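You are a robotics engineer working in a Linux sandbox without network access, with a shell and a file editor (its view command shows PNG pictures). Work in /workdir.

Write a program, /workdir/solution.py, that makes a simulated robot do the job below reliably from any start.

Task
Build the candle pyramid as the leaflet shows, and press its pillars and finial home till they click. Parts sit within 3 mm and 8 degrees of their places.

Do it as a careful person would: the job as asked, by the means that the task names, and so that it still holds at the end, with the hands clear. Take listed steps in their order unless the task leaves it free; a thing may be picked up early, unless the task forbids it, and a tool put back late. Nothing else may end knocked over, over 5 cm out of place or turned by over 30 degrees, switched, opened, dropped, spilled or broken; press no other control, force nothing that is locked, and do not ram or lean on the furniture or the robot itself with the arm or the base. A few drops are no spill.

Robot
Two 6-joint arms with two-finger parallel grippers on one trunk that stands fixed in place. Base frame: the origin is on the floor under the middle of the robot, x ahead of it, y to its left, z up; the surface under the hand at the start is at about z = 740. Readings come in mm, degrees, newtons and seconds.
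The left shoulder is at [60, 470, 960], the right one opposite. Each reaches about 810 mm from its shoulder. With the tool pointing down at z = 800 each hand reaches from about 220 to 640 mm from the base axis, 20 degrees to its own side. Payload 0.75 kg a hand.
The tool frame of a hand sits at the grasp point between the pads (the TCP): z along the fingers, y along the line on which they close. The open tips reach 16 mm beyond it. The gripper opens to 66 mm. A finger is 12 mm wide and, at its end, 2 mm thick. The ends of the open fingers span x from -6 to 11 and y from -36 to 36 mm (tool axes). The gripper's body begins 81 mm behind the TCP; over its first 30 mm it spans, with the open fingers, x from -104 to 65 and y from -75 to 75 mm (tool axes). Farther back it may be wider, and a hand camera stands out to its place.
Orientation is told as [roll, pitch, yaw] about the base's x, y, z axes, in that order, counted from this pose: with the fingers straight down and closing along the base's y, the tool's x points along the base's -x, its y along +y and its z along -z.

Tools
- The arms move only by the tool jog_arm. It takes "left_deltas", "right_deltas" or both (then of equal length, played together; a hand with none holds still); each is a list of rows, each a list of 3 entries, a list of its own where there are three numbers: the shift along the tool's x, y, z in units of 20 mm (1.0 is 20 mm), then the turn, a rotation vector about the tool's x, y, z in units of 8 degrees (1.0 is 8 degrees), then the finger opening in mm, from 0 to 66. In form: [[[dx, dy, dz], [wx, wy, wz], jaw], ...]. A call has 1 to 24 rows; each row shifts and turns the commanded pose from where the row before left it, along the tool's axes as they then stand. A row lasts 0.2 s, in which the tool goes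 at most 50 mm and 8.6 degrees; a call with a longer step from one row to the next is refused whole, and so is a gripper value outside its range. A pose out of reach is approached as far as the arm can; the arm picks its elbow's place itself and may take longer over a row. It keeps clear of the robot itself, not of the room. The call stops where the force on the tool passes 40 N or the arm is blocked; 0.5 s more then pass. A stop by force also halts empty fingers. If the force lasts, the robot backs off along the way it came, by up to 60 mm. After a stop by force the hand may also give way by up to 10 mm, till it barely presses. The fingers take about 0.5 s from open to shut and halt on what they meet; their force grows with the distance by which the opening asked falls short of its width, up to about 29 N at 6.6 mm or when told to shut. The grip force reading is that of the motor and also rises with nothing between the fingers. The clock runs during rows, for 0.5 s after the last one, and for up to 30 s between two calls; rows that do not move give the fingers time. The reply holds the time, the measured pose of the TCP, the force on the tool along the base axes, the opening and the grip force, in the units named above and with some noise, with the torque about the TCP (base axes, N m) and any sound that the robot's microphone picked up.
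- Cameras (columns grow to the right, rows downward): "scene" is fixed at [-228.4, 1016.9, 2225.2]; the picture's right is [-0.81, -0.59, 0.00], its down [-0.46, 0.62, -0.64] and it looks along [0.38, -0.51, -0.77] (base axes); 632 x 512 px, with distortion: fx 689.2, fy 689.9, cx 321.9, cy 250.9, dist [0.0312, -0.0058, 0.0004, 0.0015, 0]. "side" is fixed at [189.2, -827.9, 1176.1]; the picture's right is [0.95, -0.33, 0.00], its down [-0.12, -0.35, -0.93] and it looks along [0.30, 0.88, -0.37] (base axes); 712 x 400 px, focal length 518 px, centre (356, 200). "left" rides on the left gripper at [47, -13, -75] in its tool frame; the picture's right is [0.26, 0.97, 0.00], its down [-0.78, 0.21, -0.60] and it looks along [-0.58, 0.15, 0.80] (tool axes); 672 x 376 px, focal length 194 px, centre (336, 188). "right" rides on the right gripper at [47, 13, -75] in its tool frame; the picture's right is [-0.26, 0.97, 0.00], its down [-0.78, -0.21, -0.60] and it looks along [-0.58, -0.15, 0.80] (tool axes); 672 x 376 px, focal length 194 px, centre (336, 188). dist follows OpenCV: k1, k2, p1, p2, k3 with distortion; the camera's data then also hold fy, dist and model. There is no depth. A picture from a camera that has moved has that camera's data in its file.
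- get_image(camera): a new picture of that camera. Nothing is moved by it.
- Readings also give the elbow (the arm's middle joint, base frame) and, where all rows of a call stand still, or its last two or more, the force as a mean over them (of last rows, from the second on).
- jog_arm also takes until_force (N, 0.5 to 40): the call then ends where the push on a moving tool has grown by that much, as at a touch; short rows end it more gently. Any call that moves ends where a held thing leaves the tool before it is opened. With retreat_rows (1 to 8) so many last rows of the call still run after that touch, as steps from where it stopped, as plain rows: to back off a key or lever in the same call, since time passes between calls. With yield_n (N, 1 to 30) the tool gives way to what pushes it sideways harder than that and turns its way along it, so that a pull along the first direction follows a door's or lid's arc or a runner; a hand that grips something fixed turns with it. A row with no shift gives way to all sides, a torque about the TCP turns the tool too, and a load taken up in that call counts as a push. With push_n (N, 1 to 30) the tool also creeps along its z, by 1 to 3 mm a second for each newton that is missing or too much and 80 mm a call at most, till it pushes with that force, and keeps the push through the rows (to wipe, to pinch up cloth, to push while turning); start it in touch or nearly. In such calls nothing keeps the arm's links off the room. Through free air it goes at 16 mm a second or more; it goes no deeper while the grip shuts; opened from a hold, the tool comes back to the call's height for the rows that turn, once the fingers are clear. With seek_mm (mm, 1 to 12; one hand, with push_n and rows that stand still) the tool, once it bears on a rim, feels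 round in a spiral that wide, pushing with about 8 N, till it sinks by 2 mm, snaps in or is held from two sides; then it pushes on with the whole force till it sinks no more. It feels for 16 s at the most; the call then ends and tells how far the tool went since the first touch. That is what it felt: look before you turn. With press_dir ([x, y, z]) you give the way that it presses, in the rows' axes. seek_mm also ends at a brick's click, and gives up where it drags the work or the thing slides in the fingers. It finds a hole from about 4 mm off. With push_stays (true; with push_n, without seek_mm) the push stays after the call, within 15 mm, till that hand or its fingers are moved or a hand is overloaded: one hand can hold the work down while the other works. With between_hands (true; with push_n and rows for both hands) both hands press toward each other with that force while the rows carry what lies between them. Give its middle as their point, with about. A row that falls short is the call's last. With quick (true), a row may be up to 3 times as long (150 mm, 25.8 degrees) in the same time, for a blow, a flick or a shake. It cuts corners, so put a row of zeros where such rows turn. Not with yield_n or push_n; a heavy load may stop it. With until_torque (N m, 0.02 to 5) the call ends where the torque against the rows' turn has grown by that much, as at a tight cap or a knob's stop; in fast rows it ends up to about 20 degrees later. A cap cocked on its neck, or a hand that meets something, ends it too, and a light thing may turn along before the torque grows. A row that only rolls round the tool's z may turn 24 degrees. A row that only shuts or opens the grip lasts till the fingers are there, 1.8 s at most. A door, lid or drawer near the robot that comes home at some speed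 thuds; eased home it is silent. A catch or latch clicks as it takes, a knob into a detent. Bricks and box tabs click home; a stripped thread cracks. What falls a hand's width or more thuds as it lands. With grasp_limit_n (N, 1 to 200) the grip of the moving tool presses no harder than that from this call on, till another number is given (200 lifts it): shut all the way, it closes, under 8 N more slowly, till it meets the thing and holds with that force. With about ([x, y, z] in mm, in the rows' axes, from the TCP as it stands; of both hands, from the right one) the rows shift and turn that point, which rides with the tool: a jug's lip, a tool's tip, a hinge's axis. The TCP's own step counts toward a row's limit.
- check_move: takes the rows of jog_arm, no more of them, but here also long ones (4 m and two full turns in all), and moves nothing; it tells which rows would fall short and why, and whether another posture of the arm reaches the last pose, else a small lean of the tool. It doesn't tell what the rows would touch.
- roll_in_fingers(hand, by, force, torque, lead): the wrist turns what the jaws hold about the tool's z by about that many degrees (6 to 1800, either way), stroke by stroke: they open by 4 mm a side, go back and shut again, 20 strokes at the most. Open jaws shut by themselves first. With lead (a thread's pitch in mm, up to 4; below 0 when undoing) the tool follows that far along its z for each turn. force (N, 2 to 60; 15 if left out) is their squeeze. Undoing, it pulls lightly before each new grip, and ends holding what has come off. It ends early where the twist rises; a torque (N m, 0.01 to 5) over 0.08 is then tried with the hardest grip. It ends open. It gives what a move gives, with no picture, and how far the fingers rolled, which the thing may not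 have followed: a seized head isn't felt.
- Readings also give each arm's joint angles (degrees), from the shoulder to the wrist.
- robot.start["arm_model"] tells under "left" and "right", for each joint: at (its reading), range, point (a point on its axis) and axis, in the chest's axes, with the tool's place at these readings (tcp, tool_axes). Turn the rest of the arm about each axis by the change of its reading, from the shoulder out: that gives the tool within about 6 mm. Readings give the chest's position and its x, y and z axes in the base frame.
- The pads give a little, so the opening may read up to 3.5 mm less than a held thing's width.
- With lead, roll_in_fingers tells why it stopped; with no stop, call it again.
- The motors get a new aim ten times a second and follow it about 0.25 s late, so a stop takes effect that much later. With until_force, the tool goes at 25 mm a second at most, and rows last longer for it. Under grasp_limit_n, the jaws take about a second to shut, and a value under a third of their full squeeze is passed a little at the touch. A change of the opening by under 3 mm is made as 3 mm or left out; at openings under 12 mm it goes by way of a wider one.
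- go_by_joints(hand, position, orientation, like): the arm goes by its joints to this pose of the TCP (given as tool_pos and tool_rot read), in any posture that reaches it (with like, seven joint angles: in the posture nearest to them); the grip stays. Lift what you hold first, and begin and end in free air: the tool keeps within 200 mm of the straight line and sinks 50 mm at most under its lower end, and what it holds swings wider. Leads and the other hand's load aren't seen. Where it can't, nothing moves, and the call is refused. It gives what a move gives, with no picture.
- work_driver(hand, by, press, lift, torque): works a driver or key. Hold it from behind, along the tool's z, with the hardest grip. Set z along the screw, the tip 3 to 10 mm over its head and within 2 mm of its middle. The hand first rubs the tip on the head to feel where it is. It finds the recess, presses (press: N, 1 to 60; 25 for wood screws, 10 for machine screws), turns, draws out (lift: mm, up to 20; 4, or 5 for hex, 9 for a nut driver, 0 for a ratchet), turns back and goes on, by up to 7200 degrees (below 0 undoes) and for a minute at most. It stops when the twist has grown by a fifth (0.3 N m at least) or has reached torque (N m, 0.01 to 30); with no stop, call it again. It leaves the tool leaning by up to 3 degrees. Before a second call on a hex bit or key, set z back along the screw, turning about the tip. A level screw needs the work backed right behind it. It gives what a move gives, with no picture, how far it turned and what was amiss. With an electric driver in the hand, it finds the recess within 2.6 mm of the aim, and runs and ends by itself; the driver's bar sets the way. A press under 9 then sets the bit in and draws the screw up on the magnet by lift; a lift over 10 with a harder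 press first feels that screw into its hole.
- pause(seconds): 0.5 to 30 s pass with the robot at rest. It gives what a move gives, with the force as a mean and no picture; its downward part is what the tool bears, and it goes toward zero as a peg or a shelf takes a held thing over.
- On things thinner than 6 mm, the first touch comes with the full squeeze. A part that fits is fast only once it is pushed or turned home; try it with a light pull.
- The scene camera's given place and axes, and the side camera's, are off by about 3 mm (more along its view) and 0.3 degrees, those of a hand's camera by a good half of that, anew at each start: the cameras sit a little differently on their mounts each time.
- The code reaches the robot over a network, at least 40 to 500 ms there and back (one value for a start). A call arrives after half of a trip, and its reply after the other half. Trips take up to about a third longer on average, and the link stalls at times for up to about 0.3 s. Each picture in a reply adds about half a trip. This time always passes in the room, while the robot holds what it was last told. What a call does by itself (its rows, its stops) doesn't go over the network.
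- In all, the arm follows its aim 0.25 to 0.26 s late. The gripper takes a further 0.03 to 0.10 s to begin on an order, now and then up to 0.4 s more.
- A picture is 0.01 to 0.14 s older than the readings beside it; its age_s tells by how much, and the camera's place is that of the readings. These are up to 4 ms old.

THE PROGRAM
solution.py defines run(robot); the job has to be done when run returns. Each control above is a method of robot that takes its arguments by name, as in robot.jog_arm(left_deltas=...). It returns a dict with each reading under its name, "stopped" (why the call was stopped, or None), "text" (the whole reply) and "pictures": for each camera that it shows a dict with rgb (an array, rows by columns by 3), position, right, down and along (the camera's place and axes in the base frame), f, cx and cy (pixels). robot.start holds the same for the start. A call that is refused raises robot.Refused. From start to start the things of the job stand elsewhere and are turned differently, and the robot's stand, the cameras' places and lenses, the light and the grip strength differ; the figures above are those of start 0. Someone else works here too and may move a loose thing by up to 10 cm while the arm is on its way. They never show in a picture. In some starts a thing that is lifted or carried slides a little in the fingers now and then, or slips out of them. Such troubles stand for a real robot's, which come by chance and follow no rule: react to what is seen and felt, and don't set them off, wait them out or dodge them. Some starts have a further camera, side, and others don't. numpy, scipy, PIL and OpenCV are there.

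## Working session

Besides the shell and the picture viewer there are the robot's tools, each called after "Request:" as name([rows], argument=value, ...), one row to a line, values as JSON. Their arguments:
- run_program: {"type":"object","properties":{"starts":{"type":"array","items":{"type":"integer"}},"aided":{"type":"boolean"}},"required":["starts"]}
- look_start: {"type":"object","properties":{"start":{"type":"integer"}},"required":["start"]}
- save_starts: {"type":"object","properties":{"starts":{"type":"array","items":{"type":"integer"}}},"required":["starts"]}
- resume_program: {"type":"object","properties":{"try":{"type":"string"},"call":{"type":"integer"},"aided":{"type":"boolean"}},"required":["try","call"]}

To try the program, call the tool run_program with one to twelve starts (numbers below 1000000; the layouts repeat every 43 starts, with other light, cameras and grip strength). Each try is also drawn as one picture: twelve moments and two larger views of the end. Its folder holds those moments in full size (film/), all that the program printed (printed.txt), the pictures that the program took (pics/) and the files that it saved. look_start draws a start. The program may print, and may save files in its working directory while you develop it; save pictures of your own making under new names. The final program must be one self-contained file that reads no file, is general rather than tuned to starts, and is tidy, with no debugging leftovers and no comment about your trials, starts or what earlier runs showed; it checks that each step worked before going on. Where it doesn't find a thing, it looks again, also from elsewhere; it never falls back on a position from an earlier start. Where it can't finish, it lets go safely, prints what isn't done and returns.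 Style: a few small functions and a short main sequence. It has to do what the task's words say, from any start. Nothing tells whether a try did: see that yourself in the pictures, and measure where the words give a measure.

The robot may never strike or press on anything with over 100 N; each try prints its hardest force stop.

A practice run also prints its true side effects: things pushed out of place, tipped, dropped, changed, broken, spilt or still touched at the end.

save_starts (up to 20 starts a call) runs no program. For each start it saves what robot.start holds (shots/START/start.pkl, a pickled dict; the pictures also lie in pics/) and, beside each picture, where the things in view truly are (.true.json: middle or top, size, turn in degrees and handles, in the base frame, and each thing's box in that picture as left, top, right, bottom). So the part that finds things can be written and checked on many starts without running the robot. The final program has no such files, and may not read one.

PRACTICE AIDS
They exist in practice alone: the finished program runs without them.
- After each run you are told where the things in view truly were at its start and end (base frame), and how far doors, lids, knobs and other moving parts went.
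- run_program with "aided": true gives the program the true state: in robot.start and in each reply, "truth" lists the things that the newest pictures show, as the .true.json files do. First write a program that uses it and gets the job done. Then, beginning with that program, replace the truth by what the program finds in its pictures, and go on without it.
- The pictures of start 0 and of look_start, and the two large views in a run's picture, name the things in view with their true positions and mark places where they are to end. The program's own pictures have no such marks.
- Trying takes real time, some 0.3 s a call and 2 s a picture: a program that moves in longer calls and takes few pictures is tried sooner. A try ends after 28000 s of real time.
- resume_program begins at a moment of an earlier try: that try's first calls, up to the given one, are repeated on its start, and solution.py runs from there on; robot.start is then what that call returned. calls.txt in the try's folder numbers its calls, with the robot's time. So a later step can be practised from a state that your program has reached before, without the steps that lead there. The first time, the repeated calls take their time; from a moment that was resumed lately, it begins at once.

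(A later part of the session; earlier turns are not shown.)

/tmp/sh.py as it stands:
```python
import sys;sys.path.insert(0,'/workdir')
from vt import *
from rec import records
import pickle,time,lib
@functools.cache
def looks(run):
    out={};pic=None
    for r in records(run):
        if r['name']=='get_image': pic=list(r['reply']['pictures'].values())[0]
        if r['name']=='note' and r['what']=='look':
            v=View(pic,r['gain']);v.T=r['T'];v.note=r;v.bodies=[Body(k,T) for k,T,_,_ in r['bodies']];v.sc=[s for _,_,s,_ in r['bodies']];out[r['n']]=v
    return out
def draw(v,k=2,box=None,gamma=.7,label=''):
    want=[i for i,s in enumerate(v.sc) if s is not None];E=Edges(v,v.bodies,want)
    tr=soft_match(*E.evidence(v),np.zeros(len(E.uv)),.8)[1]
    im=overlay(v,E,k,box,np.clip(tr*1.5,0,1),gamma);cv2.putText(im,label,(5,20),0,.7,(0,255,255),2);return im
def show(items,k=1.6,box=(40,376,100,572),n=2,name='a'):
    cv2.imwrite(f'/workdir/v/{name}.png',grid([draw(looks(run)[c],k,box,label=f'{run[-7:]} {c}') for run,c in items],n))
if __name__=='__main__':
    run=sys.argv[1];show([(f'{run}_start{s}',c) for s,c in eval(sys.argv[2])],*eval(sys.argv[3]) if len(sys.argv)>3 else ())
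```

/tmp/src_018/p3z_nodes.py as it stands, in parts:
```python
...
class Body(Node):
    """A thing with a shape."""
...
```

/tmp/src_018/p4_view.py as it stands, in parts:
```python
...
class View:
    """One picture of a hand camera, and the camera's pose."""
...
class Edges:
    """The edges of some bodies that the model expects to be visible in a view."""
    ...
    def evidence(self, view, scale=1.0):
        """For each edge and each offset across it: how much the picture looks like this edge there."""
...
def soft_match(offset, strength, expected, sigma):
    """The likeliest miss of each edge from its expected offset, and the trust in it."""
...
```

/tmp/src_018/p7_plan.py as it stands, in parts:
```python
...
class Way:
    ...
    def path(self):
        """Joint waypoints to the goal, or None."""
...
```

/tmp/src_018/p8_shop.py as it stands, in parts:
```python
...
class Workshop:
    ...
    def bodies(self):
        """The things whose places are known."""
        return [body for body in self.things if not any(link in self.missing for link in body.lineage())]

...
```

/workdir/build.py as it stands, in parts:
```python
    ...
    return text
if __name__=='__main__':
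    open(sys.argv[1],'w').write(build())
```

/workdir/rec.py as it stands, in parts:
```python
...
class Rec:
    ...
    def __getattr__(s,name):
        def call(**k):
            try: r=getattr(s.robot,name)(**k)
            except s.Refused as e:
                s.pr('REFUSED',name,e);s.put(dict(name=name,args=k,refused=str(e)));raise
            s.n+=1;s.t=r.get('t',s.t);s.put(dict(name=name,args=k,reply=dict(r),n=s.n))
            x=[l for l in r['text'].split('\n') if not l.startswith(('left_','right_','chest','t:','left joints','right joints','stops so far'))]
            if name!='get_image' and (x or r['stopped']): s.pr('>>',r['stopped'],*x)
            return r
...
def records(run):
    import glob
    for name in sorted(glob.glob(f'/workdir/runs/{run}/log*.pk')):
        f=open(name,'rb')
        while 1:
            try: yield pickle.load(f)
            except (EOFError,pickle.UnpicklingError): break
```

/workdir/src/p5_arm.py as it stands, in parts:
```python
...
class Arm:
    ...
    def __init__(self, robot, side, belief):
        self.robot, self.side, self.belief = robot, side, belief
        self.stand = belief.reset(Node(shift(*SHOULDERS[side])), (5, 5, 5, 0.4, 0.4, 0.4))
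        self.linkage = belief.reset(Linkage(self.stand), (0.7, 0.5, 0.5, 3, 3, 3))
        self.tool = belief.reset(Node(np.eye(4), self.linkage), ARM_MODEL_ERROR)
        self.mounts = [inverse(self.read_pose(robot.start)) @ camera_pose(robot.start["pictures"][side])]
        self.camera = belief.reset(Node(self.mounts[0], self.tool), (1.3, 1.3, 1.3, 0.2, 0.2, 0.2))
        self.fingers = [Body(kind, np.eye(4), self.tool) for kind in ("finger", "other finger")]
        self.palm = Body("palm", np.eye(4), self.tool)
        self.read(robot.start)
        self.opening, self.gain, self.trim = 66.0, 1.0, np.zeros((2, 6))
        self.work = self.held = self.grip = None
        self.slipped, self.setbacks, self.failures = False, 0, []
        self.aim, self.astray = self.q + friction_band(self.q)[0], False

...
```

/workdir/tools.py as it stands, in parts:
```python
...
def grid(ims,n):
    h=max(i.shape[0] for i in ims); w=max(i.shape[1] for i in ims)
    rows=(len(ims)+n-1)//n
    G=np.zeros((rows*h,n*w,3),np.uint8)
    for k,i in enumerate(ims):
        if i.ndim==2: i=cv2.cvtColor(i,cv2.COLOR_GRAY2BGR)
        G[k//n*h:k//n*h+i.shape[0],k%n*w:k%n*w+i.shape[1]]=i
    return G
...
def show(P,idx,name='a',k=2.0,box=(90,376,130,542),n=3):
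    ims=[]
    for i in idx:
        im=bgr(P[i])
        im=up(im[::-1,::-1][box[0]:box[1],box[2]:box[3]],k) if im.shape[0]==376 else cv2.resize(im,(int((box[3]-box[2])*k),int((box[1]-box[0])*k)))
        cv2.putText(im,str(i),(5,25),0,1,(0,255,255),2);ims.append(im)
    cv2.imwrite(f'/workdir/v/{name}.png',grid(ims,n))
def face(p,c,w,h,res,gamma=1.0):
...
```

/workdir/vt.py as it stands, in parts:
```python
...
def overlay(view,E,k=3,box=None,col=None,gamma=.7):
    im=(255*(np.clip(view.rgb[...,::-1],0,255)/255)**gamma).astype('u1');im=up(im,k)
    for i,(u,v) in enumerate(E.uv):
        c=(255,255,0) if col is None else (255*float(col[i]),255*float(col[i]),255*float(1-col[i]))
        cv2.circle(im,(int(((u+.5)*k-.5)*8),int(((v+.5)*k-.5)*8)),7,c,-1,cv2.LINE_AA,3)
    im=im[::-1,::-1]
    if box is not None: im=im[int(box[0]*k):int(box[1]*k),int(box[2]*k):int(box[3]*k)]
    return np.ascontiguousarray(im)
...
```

View /workdir/v/a.png

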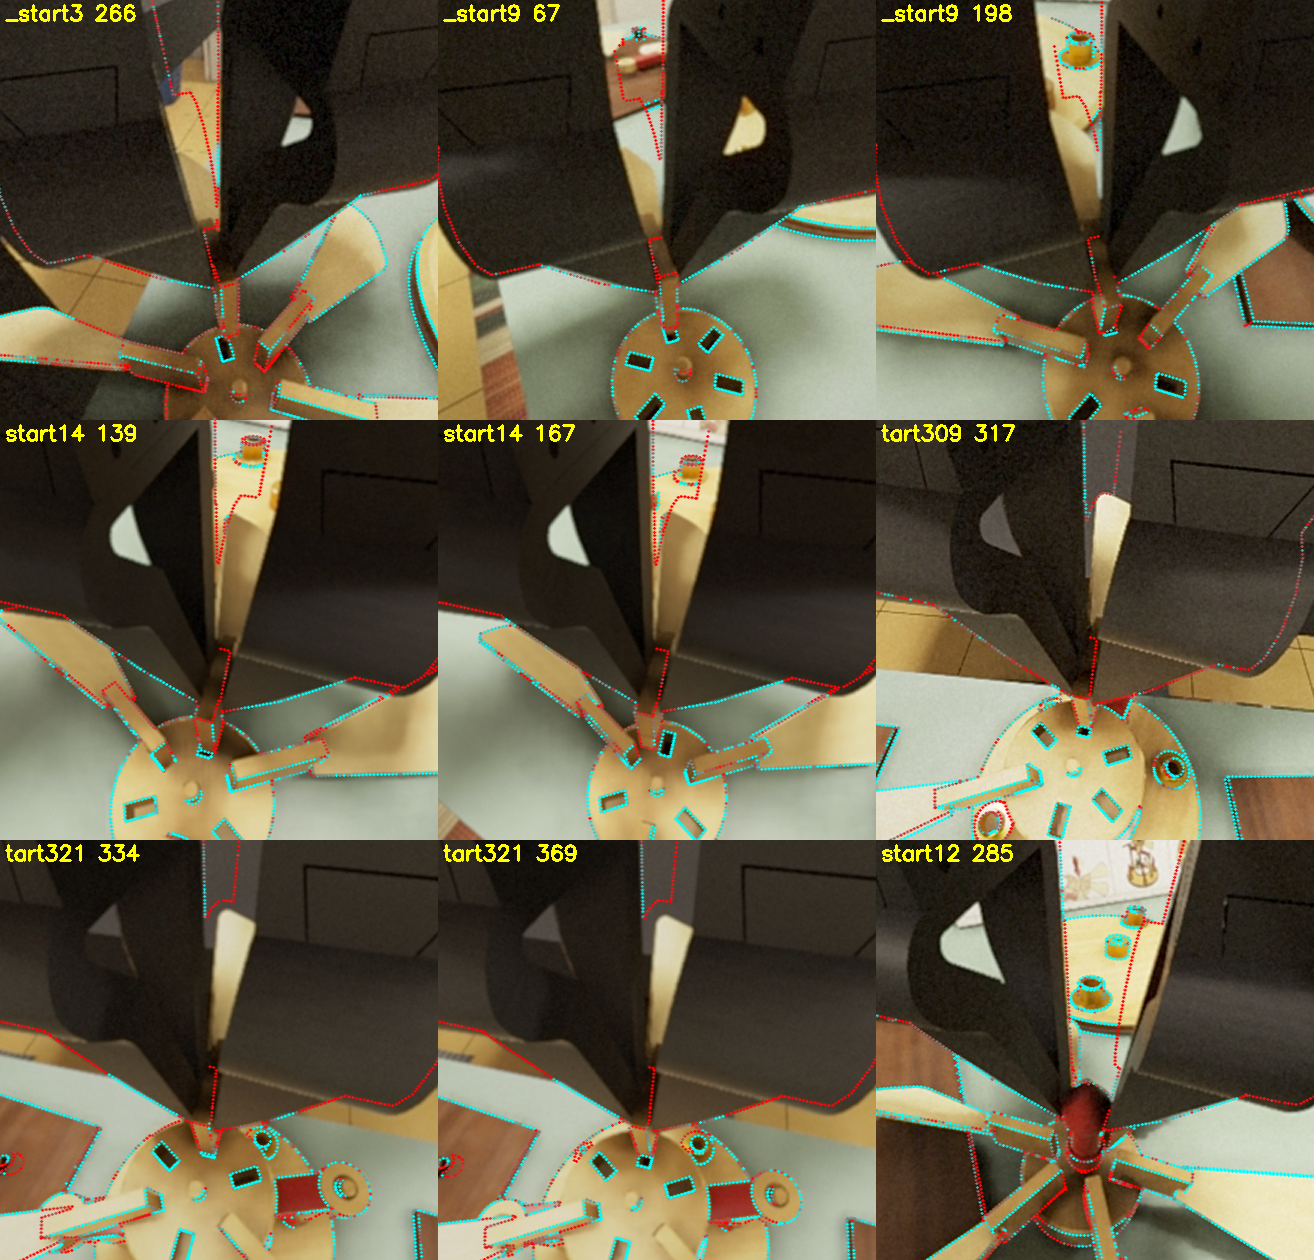

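```bash
cd /workdir; for a in "35 250" "305 403" "309 408" "321 353" "330 382" "326 431"; do set -- $a; echo "== $a"; W=190 /tmp/lg 018 $1 $(($2-8)) $2 "  at \|twin\|doubted\|STEP" | tail -9; done
```

```text
== 35 250
244 SITS vane [-0.53 0.17 -1.38 2.76]
244 STEP vane 6
244 PASS 234 inf None
244 PLAN vane left 9.81 [9.5 0.8 13.8] [0. 0.45 -0.89] [-15. 32. 113. -3. 65. -4.]
244 PASS 1586 8.28 ('left', 10, array([-0., 0., -9.]), array([-0.23, 0.02, -0.97]), 3)
247 near vane (215, 0.56) [-7.54 -0.2 -33.25 -0.08 0.03 0.13]
249 near vane (202, 0.52) [-3.38 -0.11 -14.67 -0.03 -0.02 -0.04]
250 >> stopped in row 2 (left hand): the force on the tool passed its limit at 46 N (the readings are from after the stop); the commanded pose is now the measured one stopped in row 2 (left 
250 TROUBLE vane 6 stopped in row 2 (left hand): the force on the tool passed its limit at 46 N (the readings are from after the stop); the commanded pose is now the measured one
== 305 403
398 SITS vane [0.04 0.25 0.68 1.14]
398 STEP vane 6
398 PASS 234 inf None
398 PLAN vane left 11.15 [9.5 0.8 13.8] [-0. 0.45 -0.89] [7. 31. 116. 3. 63. 12.]
398 PASS 1586 8.29 ('left', 10, array([-0., -0., -9.]), array([-0.24, 0.01, -0.97]), 3)
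400 near vane (207, 0.61) [-9.33 -0.73 -35.02 -0.23 0.09 0.16]
402 near vane (200, 0.57) [-4.39 -1.12 -15.67 -0.31 0.21 -0.06]
403 >> stopped in row 2 (left hand): the force on the tool passed its limit at 58 N (the readings are from after the stop); the commanded pose is now the measured one stopped in row 2 (left 
403 TROUBLE vane 6 stopped in row 2 (left hand): the force on the tool passed its limit at 58 N (the readings are from after the stop); the commanded pose is now the measured one
== 309 408
405 left (133, 0.45) True
405 SITS vane [-0.14 0.14 0.53 1.81]
405 STEP vane 5
405 PASS 234 inf None
405 PLAN vane left 5.16 [10. -0. 12.] [0.24 0. -0.97] [-17. 39. 110. -58. 60. 79.]
407 near vane (151, 0.06) [-16.74 -25.94 -23.5 -0.17 0.85 -0.31]
407 moved? vane 142.0 0.06 -> 0.54 YES [-4.14 -9.61 -6.46 -27.82 31.49 -5.95]
408 >> stopped in row 6 (left hand): the force on the tool passed its limit at 47 N (the readings are from after the stop); the commanded pose is now the measured one stopped in row 6 (left 
408 TROUBLE vane 5 stopped in row 6 (left hand): the force on the tool passed its limit at 47 N (the readings are from after the stop); the commanded pose is now the measured one
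== 321 353
348 STEP vane 3
348 PASS 234 inf None
348 PLAN vane left 2.61 [6. -0. 12.] [-0.1 0. -0.99] [-27. 26. 114. -2. 36. 13.]
350 near vane (145, 0.06) [-0.7 -2.57 -37.55 0.09 0.74 -0.09]
350 moved? vane 133.0 0.06 -> 0.36 YES [8.74 6.52 -3.54 -13.61 3.45 -30.41]
352 near vane (168, 0.05) [-3.53 -4.83 -15.32 0.37 0.1 0.19]
352 moved? vane 168.0 0.05 -> 0.42 YES [-2.61 1.22 2.7 -17.07 47.54 2.62]
353 >> stopped in row 8 (left hand): the force on the tool passed its limit at 42 N (the readings are from after the stop); the commanded pose is now the measured one stopped in row 8 (left 
353 TROUBLE vane 3 stopped in row 8 (left hand): the force on the tool passed its limit at 42 N (the readings are from after the stop); the commanded pose is now the measured one
== 330 382
375 STEP vane 6
375 PASS 234 1.15 ('right', 1.6, array([50. , -4.65, 7.21]), array([0.38, -0.7 , -0.61]), 3)
377 near vane (193, 0.43) [19.42 -26.33 -21.51 -6.36 0.03 -0.49]
379 near vane (216, 0.30) [6.3 -12.91 -9.47 0.35 -0.6 0.58]
379 moved? vane 205.0 0.3 -> 0.45 YES [4.31 -0.74 -2.18 -6.08 0.02 -2.48]
380 astray [-1.14 1.49 -0.03 -0.1 -0.35 2.1]
381 astray [-1.13 1.13 0.64 0.21 -0.89 2.94]
382 >> stopped in row 2 (right hand): the force on the tool passed its limit at 48 N (the readings are from after the stop); the commanded pose is now the measured one stopped in row 2 (righ
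382 TROUBLE vane 6 stopped in row 2 (right hand): the force on the tool passed its limit at 48 N (the readings are from after the stop); the commanded pose is now the measured one
== 326 431
423 close [0.47 0.74 0.95 -0.13 -0.11 0.08]
424 width 13.9 14.6
426 held (89, 0.51) [-0.42 0.16 -0.38 0.2 0.8 0.1] 13.9 None
426 carry 14 [-10. 34. 100. -5. 46. -9.]
428 moved? finial 91.0 0.4 -> 0.45 [0.23 -0.14 -0.7 -0.61 -0.68 0.18]
428 held (88, 0.39) [0.08 0.19 -0.49 0.45 -0.45 -0.68] 13.6 None
431 >> stopped in row 1 (left hand): the force on the tool passed its limit at 40 N (the readings are from after the stop); the commanded pose is now the measured one stopped in row 1 (left 
431 TROUBLE finial 1 stopped in row 1 (left hand): the force on the tool passed its limit at 40 N (the readings are from after the stop); the commanded pose is now the measured one
```

```bash
cd /workdir; sed -n 150,330p src/p7_plan.py
```

```text
def exits(T, lift=LIFT):
    """Where the tool stands before it closes in on a pose, and after it has lifted a part from there."""
    return T @ shift(0, 0, -BACK_OFF), shift(0, 0, lift) @ T


class Visits:
    """The cost for an arm of holding a part by a grip, for several poses of the part."""

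    def __init__(self, arm, grip, part, poses, lift):
        self.grip, self.part, self.poses = grip, part, poses
        tools = poses @ grip.T
        self.strains = strain(arm.joints_for(np.array([tools, *exits(tools, lift)]))).max(0) + reluctance(arm, tools)

    def tightness(self, k, obstacles):
        """The cost of reaching the part in between other things, and of lifting it out."""
        T = self.poses[k] @ self.grip.T
        before, above = exits(T)
        opened, shut = hand_shape(self.grip.opening), hand_shape(round(self.grip.width))
        least = opened.gaps(apply(inverse(self.grip.T), coarse_skin(self.part.shape))).min() + 4
        for shape, stop in ((opened, T), (opened, T @ shift(0, 0, -BACK_OFF / 2)), (opened, before), (shut, above)):
            if least > 0.8:
                least = min(least, obstacles.clearance(shape, stop))
        return tightness(least)

    def best(self, obstacles):
        """The lowest cost, and the part's pose for it."""
        cost, k = cheapest(self.strains, lambda k: self.tightness(k, obstacles), 6)
        return cost, None if k is None else self.poses[k]


def equal_poses(part, poses):
    """All poses in which a part would look the same as in these."""
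    if part.kind not in TURNS:
        poses = [T @ turn("z", bearing(T[2])) for T in poses]
    return np.concatenate([T @ SYMMETRY[part.kind] for T in poses])


Plan = collections.namedtuple("Plan", "cost arm grip", defaults=(np.inf, None, None))


def plan_transfer(arms, part, seats, obstacles, grips=None, sequel=lambda grip: 0.0):
    """The best arm and grip for taking a part to one of some seats. A part in a stand must be gripped squarely."""
    starts, ends, lift = equal_poses(part, [part.T]), equal_poses(part, seats), ENTRY[part.kind] + HOVER
    options = [(arm, grip, Visits(arm, grip, part, starts, LIFT), Visits(arm, grip.but(T=grip.held), part, ends, lift))
               for arm, grip in itertools.product(arms, grips or GRIPS[part.kind]) if grip.square or not part.parent]
    least = [grip.cost + picks.strains.min() + places.strains.min() for _, grip, picks, places in options]
    taken = {}

    def extra(k):
        _, grip, picks, places = options[k]
        cost, taken[k] = picks.best(obstacles)
        return grip.cost + cost + places.best(obstacles)[0] + sequel(grip) - least[k] if np.isfinite(cost) else cost
    cost, k = cheapest(least, extra, 24)
    if k is None:
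        return Plan()
    arm, grip = options[k][:2]
    spin = inverse(part.T) @ taken[k]
    return Plan(cost, arm, grip.but(T=spin @ grip.T, held=spin @ grip.held))


def hands_apart(hold, grip):
    """How close a hand that takes a part by a grip comes to one that has this hold on it."""
    points = apply(inverse(grip.T) @ hold.held, coarse_skin(hand_shape(hold.opening)))
    return min(hand_shape(grip.opening).gaps(points + UP * way, 25).min() for way in (0, BACK_OFF / 2, BACK_OFF))


@functools.cache
def passing_grips():
    """The rough grips on a vane that leave its root free for the other hand."""
    return [grip for grip in TAB_GRIPS + BLADE_GRIPS if all(hands_apart(grip, other) > HANDS_APART for other in ROOT_GRIPS[::5])]


def crowding(hold, grip):
    """The cost of taking a part by a grip from the other hand's hold."""
    return tightness(hands_apart(hold, grip) - HANDS_APART / 2) if hold else 0.0


def plan_onward(arm, part, seats, obstacles, hold=None):
    """The best grip for an arm to bring a vane to one of some seats, if it gets the vane from the other hand."""
    visits = [Visits(arm, grip, part, np.array(seats), ENTRY["vane"] + HOVER) for grip in ROOT_GRIPS]
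    cost, k = cheapest([v.grip.cost + v.strains.min() for v in visits],
                       lambda k: visits[k].best(obstacles)[0] - visits[k].strains.min() + crowding(hold, ROOT_GRIPS[k]), 8)
    return Plan() if k is None else Plan(cost, arm, ROOT_GRIPS[k])


def plan_relay(arm, hold):
    """The best grip for an arm to take a vane from the other hand's hold, only to pass it back."""
    grips = [grip for grip in passing_grips() if grip.square]
    costs = [grip.cost + 4 * max(grip.T[0, 2], 0) + max(angle_between(grip.T[:3, 2], hold.held[:3, 2]) - 110, 0) / 15 for grip in grips]
    cost, k = cheapest(costs, lambda k: 2 * crowding(hold, grips[k]), 30)
    return Plan() if k is None else Plan(cost, arm, grips[k])


def plan_meeting(giver, taker, grip, obstacles):
    """The pose of the giver's part at which the taker can best take it by this grip, or None."""
    part, turns = giver.held, [turn("z", roll) for roll in range(0, 360, 30)]
    spots = [shift(x, y, z) for x in (300, 380, 460) for y in range(-220, 221, 55) for z in (960, 1020)]
    leans = [tool_pose(0, 0, 0, heading, tilt) @ T for heading in FULL_TURN for tilt in (15, 35, 55, 70) for T in turns]
    poses = (np.array(spots)[:, None] @ np.array(leans)).reshape(-1, 4, 4) @ inverse(grip.T)
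    hands = [(giver, poses @ inverse(part.local)), (taker, poses @ grip.T)]
    above = cKDTree(obstacles.points[:2, obstacles.points[2] > YOKE_LEVEL].T)
    costs = np.array([2.0 * len(above.query_ball_point(T[:2, 3], 90)[:1]) for T in spots]).repeat(len(leans))
    for arm, tools in hands:
        costs += np.maximum(strain(arm.joints_for(tools)), strain(arm.joints_for(exits(tools)[0])))
        costs += 8 * np.maximum(tools[:, 2, 2] + 0.4, 0) + np.abs(tools[:, 2, 3] - 940) / 100 + reluctance(arm, tools)

    def hindrance(k):
        shapes = [(part.shape, poses[k])] + [(hand_shape(20), tools[k]) for _, tools in hands]
        return 0.0 if all(obstacles.clearance(*placed) > 20 for placed in shapes) else np.inf
    cost, k = cheapest(costs, hindrance, 1)
    log("  meeting", round(cost, 2), *([poses[k][:3, 3].round()] + [(arm.joints_for(tools[k]).round(), tools[k][:3, 2]) for arm, tools in hands] if k is not None else []))  #dev
    return None if k is None else poses[k]


def raised(arm, q, height):
    """Joints for the tool's pose at q raised by this much, drawn toward the shoulder where it has to be."""
    T = shift(0, 0, height) @ arm.pose_at(q)
    inward = unit((arm.stand.T[:3, 3] - T[:3, 3]) * [1, 1, 0])
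    options = [arm.joints_for(shift(*inward * way) @ T) for way in (0, 20, 40, 70, 100, -30)]
    return next((joints for joints in options if np.isfinite(strain(joints))), None)


def hand_clearance(arm, T, obstacles):
    """How far a hand and its load would be from things, with the tool at this pose."""
    gap = obstacles.clearance(hand_shape(round(arm.width if arm.held else arm.opening)), T)
    return min(gap, obstacles.clearance(arm.held.shape, T @ arm.held.local)) if arm.held else gap


class Way:
    """The way of a hand and its load to a goal. It should keep 20 mm clear of things, less near its ends."""

    def __init__(self, arm, goal, obstacles):
        self.arm, self.goal, self.obstacles = arm, goal, obstacles
        self.ends = [(T[:3, 3], hand_clearance(arm, T, obstacles) - 2) for T in map(arm.pose_at, (arm.q, goal))]

    def slack(self, points):
        """By how much a joint path is clearer of things than it should be."""
        poses, slack = [self.arm.pose_at(q) for q in paced(points, 70, 4)], np.inf
        for k in sorted(range(len(poses)), key=lambda k: k % 4):
            needed = min(20, *(gap + 0.2 * np.linalg.norm(poses[k][:3, 3] - end) for end, gap in self.ends))
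            slack = min(slack, hand_clearance(self.arm, poses[k], self.obstacles) - needed)
            if slack < -6:
                break
        return slack

    def over_the_top(self):
        """Paths that rise, cross and come down again, the lowest first."""
        heights = (0, 30, 70, 120, 180, 250)
        starts, goals = ([raised(self.arm, q, height) if height else q for height in heights] for q in (self.arm.q, self.goal))
        for i, j in sorted(itertools.product(range(len(heights)), repeat=2), key=sum):
            if starts[i] is not None and goals[j] is not None:
                yield [starts[i]][:i] + [goals[j]][:j] + [self.goal]

    def detour(self, slack):
        """A path that is found by branching out at random from both ends, or None."""
        random, trees = np.random.default_rng(0), ([[self.arm.q]], [[self.goal]])
        for k in range(500):
            branch = trees[k % 2][random.integers(len(trees[k % 2]))]
            q = branch[-1] + random.normal(0, (10, 10, 14, 8, 12, 10)) * random.uniform(0.2, 1.2)
            near = min(np.linalg.norm(self.arm.pose_at(q)[:3, 3] - end) for end, _ in self.ends) < 200
            if near and np.isfinite(strain(q)) and self.slack([branch[-1], q]) >= slack:
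                trees[k % 2].append(branch + [q])
                for other in sorted(trees[1 - k % 2], key=lambda other: np.linalg.norm(other[-1] - q) + 30 * len(other))[:2]:
                    if self.slack([q, other[-1]]) >= slack:
                        return self.shortened(other + [q] + branch[::-1] if k % 2 else branch + [q] + other[::-1], slack)
        return None

    def shortened(self, points, slack):
        """The waypoints after the first that can't be left out."""
        k = next((k for k in range(len(points) - 1, 1, -1) if self.slack([points[0], points[k]]) >= slack), 1)
        return [points[k]] + (self.shortened(points[k:], slack) if k < len(points) - 1 else [])

    def path(self):
        """Joint waypoints to the goal, or None."""
        best = (-5.0, None)
        for path in self.over_the_top():
            best = max(best, (self.slack([self.arm.q, *path]), path), key=lambda option: option[0])
            if best[0] >= 0:
                return path
        return self.detour(0) or best[1] or self.detour(-5)
```

```bash
cd /workdir; export OMP_NUM_THREADS=1 OPENBLAS_NUM_THREADS=1; python3 /tmp/sh.py 018 "[(35,247),(35,249),(305,402),(309,407),(321,352),(330,377),(330,379),(326,428),(9,257-2)]" "(1.5,(60,340,190,482),3)"
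```

```text
Still running in the background as job /tmp/bash_jobs.1000/8de7e309e129 (pid 6713).
```

View /workdir/v/a.png

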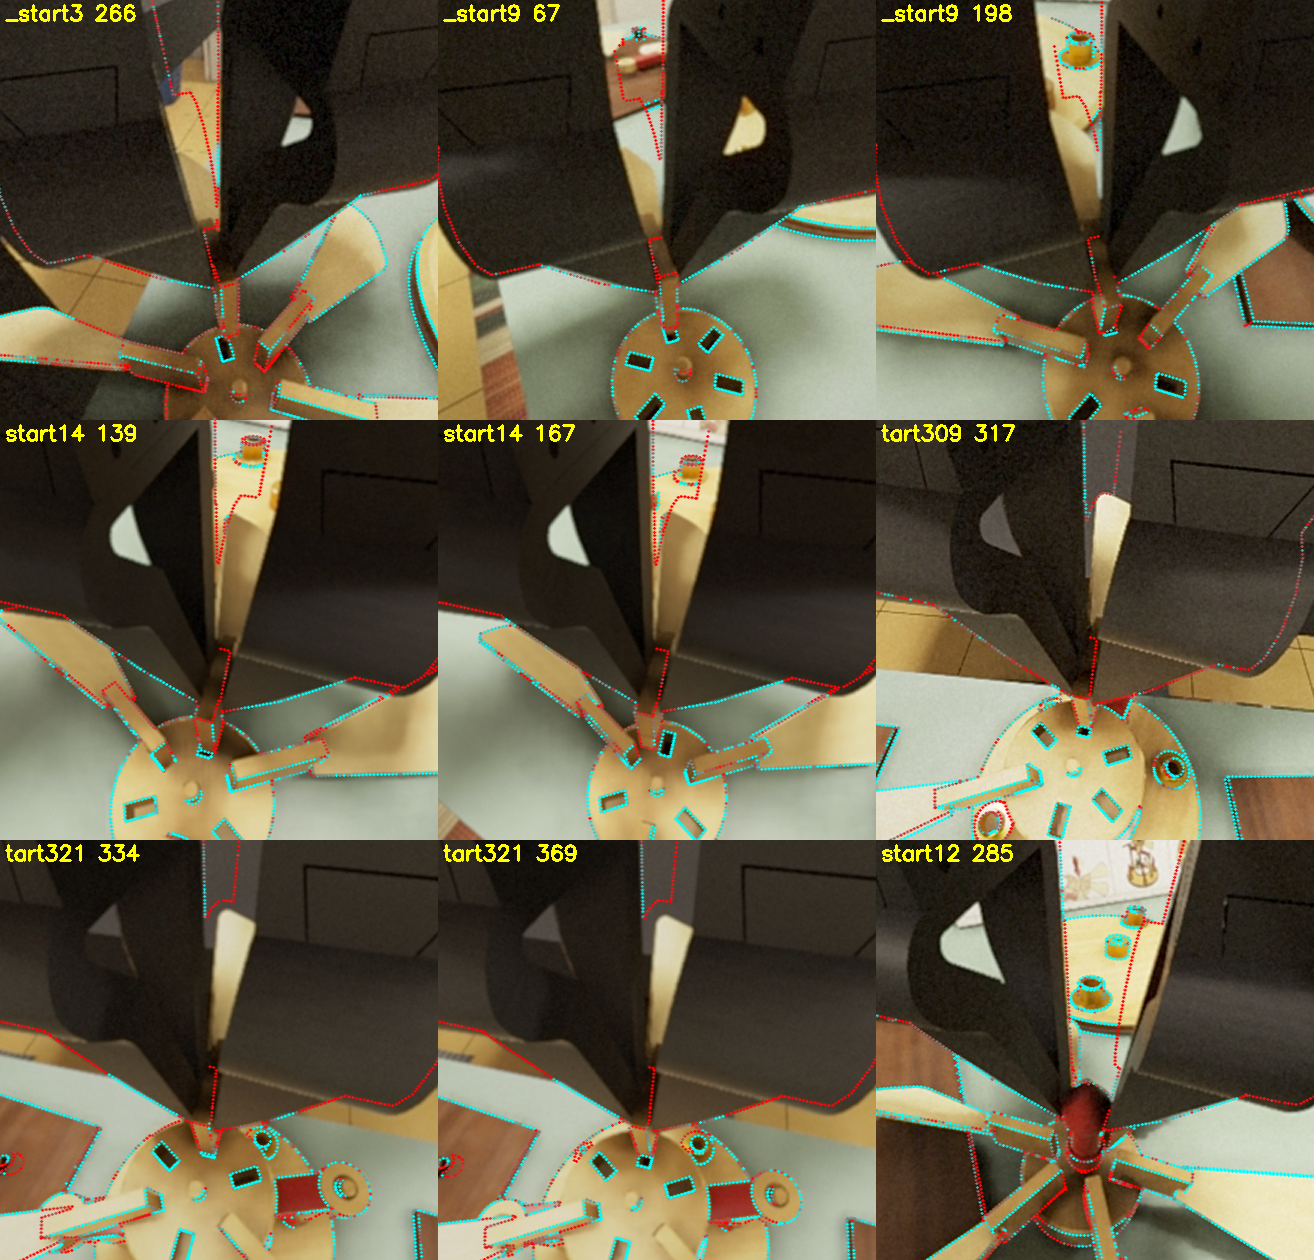

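```bash
cd /workdir; export OMP_NUM_THREADS=1 OPENBLAS_NUM_THREADS=1; cat rec.py; cat > /tmp/sh.py <<'E'
import sys;sys.path.insert(0,'/workdir')
from vt import *
from rec import records
import pickle,time,lib
def each_look(run,want=None):
    pic=None
    for r in records(run):
        if r['name']=='get_image': pic=list(r['reply']['pictures'].values())[0]
        if r['name']=='note' and r['what']=='look' and (want is None or r['n'] in want):
            v=View(pic,r['gain']);v.T=r['T'];v.note=r;v.bodies=[Body(k,T) for k,T,_,_ in r['bodies']];v.sc=[s for _,_,s,_ in r['bodies']];v.n=r['n']
            yield v
        if want and r.get('n',0)>max(want): return
def looks(run,want=None): return {v.n:v for v in each_look(run,want)}
def draw(v,k=2,box=None,gamma=.7,label=''):
    want=[i for i,s in enumerate(v.sc) if s is not None and 'finger' not in v.bodies[i].kind];E=Edges(v,v.bodies,want)
    tr=soft_match(*E.evidence(v),np.zeros(len(E.uv)),.8)[1]
    im=overlay(v,E,k,box,np.clip(tr*1.5,0,1),gamma);cv2.putText(im,label,(5,20),0,.7,(0,255,255),2);return im
def show(items,k=1.6,box=(40,376,100,572),n=2,name='a'):
    got={run:looks(run,{c for r,c in items if r==run}) for run in {r for r,_ in items}}
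    cv2.imwrite(f'/workdir/v/{name}.png',grid([draw(got[run][c],k,box,label=f'{run.split("start")[1]} {c}') for run,c in items if c in got[run]],n))
if __name__=='__main__':
    run=sys.argv[1];show([(f'{run}_start{s}',c) for s,c in eval(sys.argv[2])],*eval(sys.argv[3]) if len(sys.argv)>3 else ())
E
time python3 /tmp/sh.py 018 "[(35,247),(35,249),(305,402),(309,407),(321,352),(330,377),(330,379),(326,428),(330,386)]" "(1.5,(60,340,190,482),3)"
```

```text
import pickle,time,os,sys
class Rec:
    """records every call to log.pk"""
    def __init__(s,robot):
        s.robot=robot;s.start=robot.start;s.Refused=robot.Refused;s.part=0;s.f=open('log00.pk','wb');s.n=0;s.t=robot.start.get('t',0);s.t0=time.time();s.put(dict(name='start',reply=dict(robot.start)))
        s.out=open('out.txt','w')
    def put(s,x):
        if s.f.tell()>15e6: s.f.close();s.part+=1;s.f=open('log%02d.pk'%s.part,'wb')
        pickle.dump(x,s.f);s.f.flush()
    def pr(s,*a): print('[%d %.0f %.0f]'%(s.n,s.t,time.time()-s.t0),*a,file=s.out,flush=True)
    def note(s,**k): s.put(dict(name='note',n=s.n,**k))
    def __getattr__(s,name):
        def call(**k):
            try: r=getattr(s.robot,name)(**k)
            except s.Refused as e:
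                s.pr('REFUSED',name,e);s.put(dict(name=name,args=k,refused=str(e)));raise
            s.n+=1;s.t=r.get('t',s.t);s.put(dict(name=name,args=k,reply=dict(r),n=s.n))
            x=[l for l in r['text'].split('\n') if not l.startswith(('left_','right_','chest','t:','left joints','right joints','stops so far'))]
            if name!='get_image' and (x or r['stopped']): s.pr('>>',r['stopped'],*x)
            return r
        return call
def records(run):
    import glob
    for name in sorted(glob.glob(f'/workdir/runs/{run}/log*.pk')):
        f=open(name,'rb')
        while 1:
            try: yield pickle.load(f)
            except (EOFError,pickle.UnpicklingError): break
real	0m2.902s
user	0m1.835s
sys	0m0.545s
```

View /workdir/v/a.png

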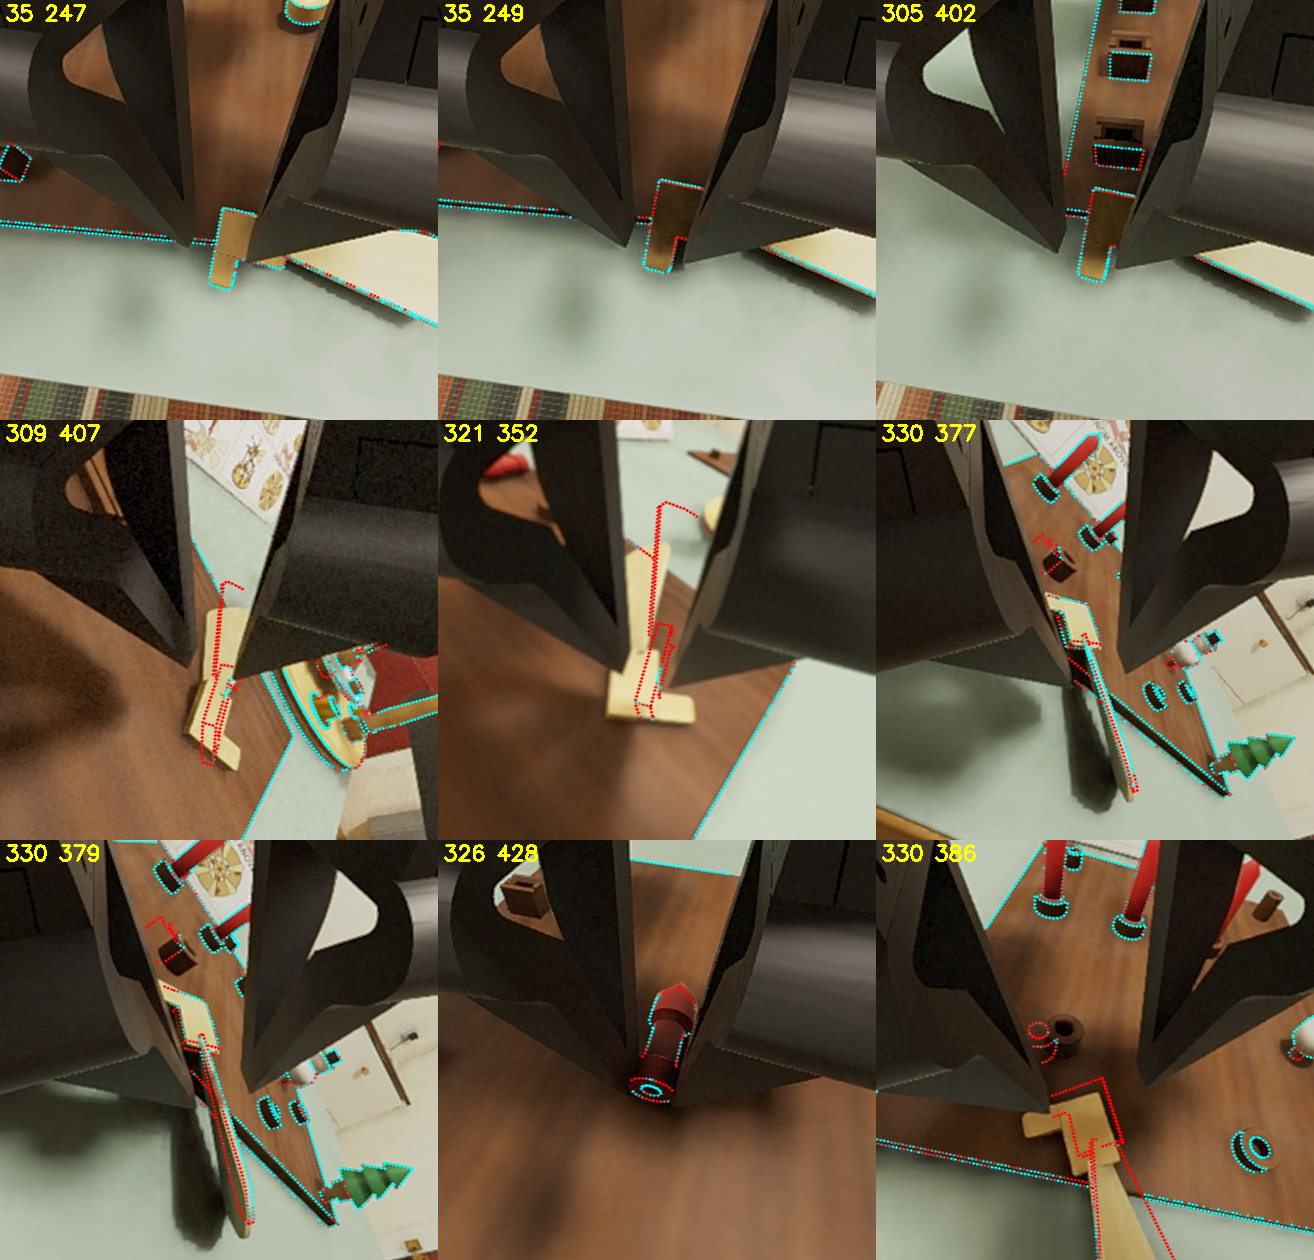

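```bash
cd /workdir; for a in "12 133" "18 103" "309 462" "321 318" "330 211" "9 179" "321 288" "330 190" "309 36" "318 27"; do set -- $a; echo "== $a"; W=150 /tmp/lg 018 $1 $(($2-8)) $2 "  at \|twin\|STEP\|PASS 234 inf" | tail -8; done
```

```text
== 12 133
125 SITS vane [0.03 0.57 0.62 1.19]
125 PASS 234 8.54 ('left', 10, array([-0. , -1.5, -9.]), array([0.34, -0.23, -0.91]), 3)
125 PLAN vane left 6.87 [9.5 0.8 13.8] [-0. 0.54 -0.84] [-5. 26. 147. -90. 40. 1.]
128 near vane (256, 0.65) [-3.87 -25.42 -26.77 -0.35 0.99 -0.05]
130 near vane (269, 0.65) [-1.42 -12.98 -12.43 -0.06 0.27 -0.25]
132 close [-0.17 1.49 0.89 -0.37 -0.21 -0.56]
133 width 0.0 29
133 TROUBLE vane 5 the grip missed
== 18 103
95 held (180, 0.62) [0.09 0.02 0.04 -0.1 -0.24 -0.03] 1.0 None
97 near vane (155, 0.46) [28.74 24.75 -17.09 1.15 -0.33 -0.91]
99 near vane (162, 0.43) [14.53 14.43 -5.06 0.83 -0.22 0.08]
102 close [5.23 -5.74 4.24 0.46 0.38 0.53]
103 width 0.0 5
103 TROUBLE vane 3 the grip missed
== 309 462
455 SITS vane [-0.01 0.14 0.05 0.41]
455 PASS 234 inf None
455 PLAN vane left 4.98 [10. -0. 12.] [0.17 -0. -0.98] [-11. 35. 94. -7. 47. 81.]
458 near vane (145, 0.53) [0.73 -5.27 -32.35 0.2 -0.02 -0.04]
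460 near vane (163, 0.55) [1.17 -2.57 -14.92 0.02 -0.17 -0.16]
461 close [-1.09 -0. -1.42 -0.06 0.08 -0.14]
462 width 13.3 5
462 TROUBLE vane 6 the grip missed
== 321 318
312 SITS vane [-0.15 -0.32 0.54 2.27]
312 PASS 234 inf None
312 PLAN vane left 2.92 [6. -0. 12.] [-0.1 0. -0.99] [-11. 35. 95. 14. 52. 76.]
314 near vane (147, 0.42) [-1.82 4.46 -35.13 -0.44 -0.48 0.31]
316 near vane (183, 0.48) [-0.58 2.52 -13.28 -0.39 -0.23 -0.08]
317 close [1.36 -0.04 -1.35 -0.48 -0.04 -0.02]
318 width 13.3 5
318 TROUBLE vane 3 the grip missed
== 330 211
205 SITS hub [-0. 0.05 0.89 0.77]
205 PASS 234 inf None
205 PLAN vane left 2.47 [6. 0. 12.] [0.17 -0. -0.98] [8. 42. 81. -14. 61. 108.]
207 near vane (144, 0.52) [-0.73 -6.29 -35.28 0.04 -0.29 0.13]
209 near vane (161, 0.58) [-0.57 -1.04 -16.41 0.1 0.28 0.24]
210 close [1.55 -0.36 -0.67 0.03 -0.15 0.24]
211 width 13.2 5
211 TROUBLE vane 1 the grip missed
== 9 179
179 doubted ('hub', 218, 0.14) ('vane', 161, 0.08) ('vane', 84, 0.05)
179 moved? vane 148.0 0.25 -> 0.4 YES [-2.32 -0.09 1.8 -1.2 1.21 -1.75]
179 left (148, 0.40) True
179 SITS vane [-2.03 2.55 1.19 2.76]
179 TROUBLE vane 4 it doesn't sit right
179 PASS 234 inf None
179 PLAN vane right 3.25 [10. 0. 12.] [-0.1 -0. -0.99] [61. 49. 67. -8. 67. -75.]
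== 321 288
288 TROUBLE vane 2 it doesn't sit right
288 SITS vane [2.63 0.89 6.38 8.27]
288 SITS vane [-6.59 -16.86 6.38 8.27]
288 SITS vane [-37.33 -0.89 6.38 8.27]
288 SITS vane [-28.11 16.86 6.38 8.27]
288 SITS vane [-8.13 17.75 6.38 8.27]
288 PASS 234 inf None
288 PLAN vane left 2.95 [6. -0. 12.] [-0.1 0. -0.99] [-59. 35. 61. 16. 78. 122.]
== 330 190
186 width 52.1 54.2
188 held (371, 0.66) [-0.05 0.06 -0.09 0.07 0.09 0.07] 52.1 None
188 carry 0 [-47. 26. 84. -4. 49. 3.]
190 doubted ('hub', 368, 0.12) ('spindle', 59, 0.16)
190 moved? hub 377.0 0.12 -> 0.63 YES [3.94 0.03 7.66 -0.02 -1.04 0.72]
190 held (377, 0.62) [4.18 -0.04 7.56 -0.01 -1.05 0.72] 52.1 (59, 0.15)
190 moved? spindle 31.0 0.16 -> 0.34 [-1.18 -1.63 -0.2 -1.34 0.13 1.15]
190 TROUBLE hub 1 the spindle isn't where it was
== 309 36
32 width 21.6 21.4
32 slide right [-139.76 13.51 -0. 0. 0. -50.59] [63. 44. 81. -21. 45. 67.]
33 slid [4.21 -5.58 -0.9 -0.39 0.43 -0.59] [4. 4.2 -3.4]
36 doubted ('base', 764, 0.05)
36 moved? base 815.0 0.05 -> 0.2 [6.01 2.4 0.01 -0. -0. 7.46]
36 moved? base 858.0 0.05 -> 0.6 YES [4.88 1.76 0.01 -0.09 -0.11 27.36]
36 left (858, 0.59) False
36 TROUBLE the base it didn't stay where it was put
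== 318 27
25 found fir [387. -422. 776.] [-0.01 0.02 1.]
25 found toadstool [450. -394. 772.] [0.01 0.01 1.]
25 found snowman [492. -443. 775.] [0.02 0. 1.]
25 found finial [491. 155. 757.] [1. -0.01 0.05]
27 near base (787, 0.38) [17.84 11.4 -25.66 0.17 -0.42 -0.38]
27 moved? base 786.0 0.39 -> 0.39 [-0.01 -0.02 -0. -0. 0. 0.12]
27 moved? base 852.0 0.39 -> 0.57 YES [-0.08 -0.01 -0.01 -0.12 -0.11 -79.62]
27 TROUBLE the base out of reach
```

```bash
cd /workdir; export OMP_NUM_THREADS=1 OPENBLAS_NUM_THREADS=1; python3 /tmp/sh.py 018 "[(12,130),(18,99),(309,460),(321,316),(330,209),(9,179),(321,288),(321,284),(321,282)]" "(1.5,(60,340,190,482),3)"; W=150 /tmp/lg 018 321 270 288 "twin\|STEP" | head -40;  W=150 /tmp/lg 018 330 211 222 "twin\|STEP\|  at " | head -20
```

```text
270 width 3.8 5
272 held (36, 0.56) [-0.12 0.08 -0.32 0.4 -0.54 -0.23] 3.8 None
272 carry 0 [-55. 40. 54. 8. 84. 128.]
274 doubted ('vane', 35, 0.25)
274 moved? vane 33.0 0.25 -> 0.34 [-0.29 -0.46 1.93 1.67 -1.72 -0.74]
274 moved? vane 33.0 0.25 -> 0.34 [-0.29 -0.46 1.93 1.67 -1.72 -0.74]
274 moved? vane 71.0 0.25 -> 0.22 [5.42 -0.32 2.97 1.43 21.32 1.42]
274 moved? vane 27.0 0.25 -> 0.2 [-1.56 -0.47 4.02 1.47 -18.28 -0.58]
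274 moved? vane 64.0 0.25 -> 0.17 [4.66 -0.61 -5.7 2.79 35.7 -0.67]
274 moved? vane 30.0 0.25 -> 0.37 [-10.05 -0.85 7.25 1.66 -46.27 -3.51]
274 moved? vane 63.0 0.25 -> 0.13 [1.76 -3.34 2.66 17.3 4.82 -0.75]
274 moved? vane 54.0 0.25 -> 0.1 [1.92 3.95 3. -19.23 6.33 1.76]
274 moved? vane 33.0 0.25 -> 0.31 [-1.99 -0.05 8.56 0.56 -3.49 0.28]
274 moved? vane 70.0 0.25 -> 0.15 [4.28 -0.47 6.91 1.95 22.49 2.14]
274 moved? vane 28.0 0.25 -> 0.54 YES [-0.81 0.13 10.36 0.33 -10.91 1.69]
274 held (28, 0.53) [1.75 -0.99 2.66 0.32 -10.87 1.69] 3.8 (215, 0.64)
275 at [0. 0. 8.] [-0.5 0.91 0.45 0.02 0.16 0.01] [3.9 -5.5 0.5]
276 moved? vane 27.0 0.32 -> 0.27 [-0.92 -2.11 3.53 4.8 -2.96 -0.16]
276 held (33, 0.31) [-0.24 -0.04 0.17 -0.08 -0.28 0.06] 3.8 (189, 0.62)
277 at [0. 0. 4.] [1.51 -0.88 4.03 -0.79 -0.37 -0.04] [-1.6 0.9 0.7]
278 moved? vane 19.0 0.35 -> 0.41 [-0.17 0.32 -0.32 -0.79 -0.4 -0.21]
278 held (20, 0.34) [-0.37 0.16 0.61 -0.98 -0.3 -0.07] 3.8 (193, 0.61)
279 at [0. 0. 3.6] [-0.22 1.61 0.18 -0.21 0.05 0.01] [-2.2 5.3 -1.5]
280 at [0. 0. 3.2] [-0.02 1.31 0.48 -0.21 0.05 0.01] [-3.5 5.6 -1.5]
281 at [0. 0. 3.2] [0.33 1.84 -0.29 0.19 0.14 0.22] [-3.7 5.3 -0.2]
282 at [0. 0. 3.2] [1.46 -0.7 -0.28 -0.21 -0.05 0.01] [-1.5 3.5 -0.2]
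283 at [0. -0. -4.] [0.49 0.42 -0.31 -0.01 0.04 -0.06] [1. -3. 1.4]
284 at [0. -0. -8.5] [-0.14 1.41 -2.53 0.37 -0.16 0.03] [0.3 -0.1 0.4]
285 at [0. -0. -17.5] [0.42 1.02 1.68 0.28 -0.06 0.14] [0.3 -1.1 4.4]
288 moved? vane 143.0 0.31 -> 0.44 YES [2.53 -0.16 6.14 -4.16 7.53 0.13]
288 left (143, 0.44) True
288 SITS vane [2.63 0.89 6.38 8.27]
288 TROUBLE vane 2 it doesn't sit right
288 STEP vane 2
288 SITS vane [2.63 0.89 6.38 8.27]
288 SITS vane [-6.59 -16.86 6.38 8.27]
288 SITS vane [-37.33 -0.89 6.38 8.27]
288 SITS vane [-28.11 16.86 6.38 8.27]
288 SITS vane [-8.13 17.75 6.38 8.27]
288 PASS 234 inf None
211 width 13.2 5
211 TROUBLE vane 1 the grip missed
213 PASS 234 inf None
213 PLAN vane left 2.48 [6. 0. 12.] [0.17 -0. -0.98] [11. 29. 108. -15. 49. 113.]
215 near vane (140, 0.48) [-2.42 -4.62 -33.47 -0.01 -0.06 0.72]
217 near vane (161, 0.57) [-1.58 -3.08 -15.7 -0.24 0.51 0.18]
218 close [-1.03 0.06 0.9 0.14 -0.22 -0.05]
219 width 3.8 5
221 held (49, 0.56) [0.27 -0.06 0.38 0.03 0.57 0.08] 3.8 None
221 carry 4 [-47. 40. 53. -6. 79. 13.]
```

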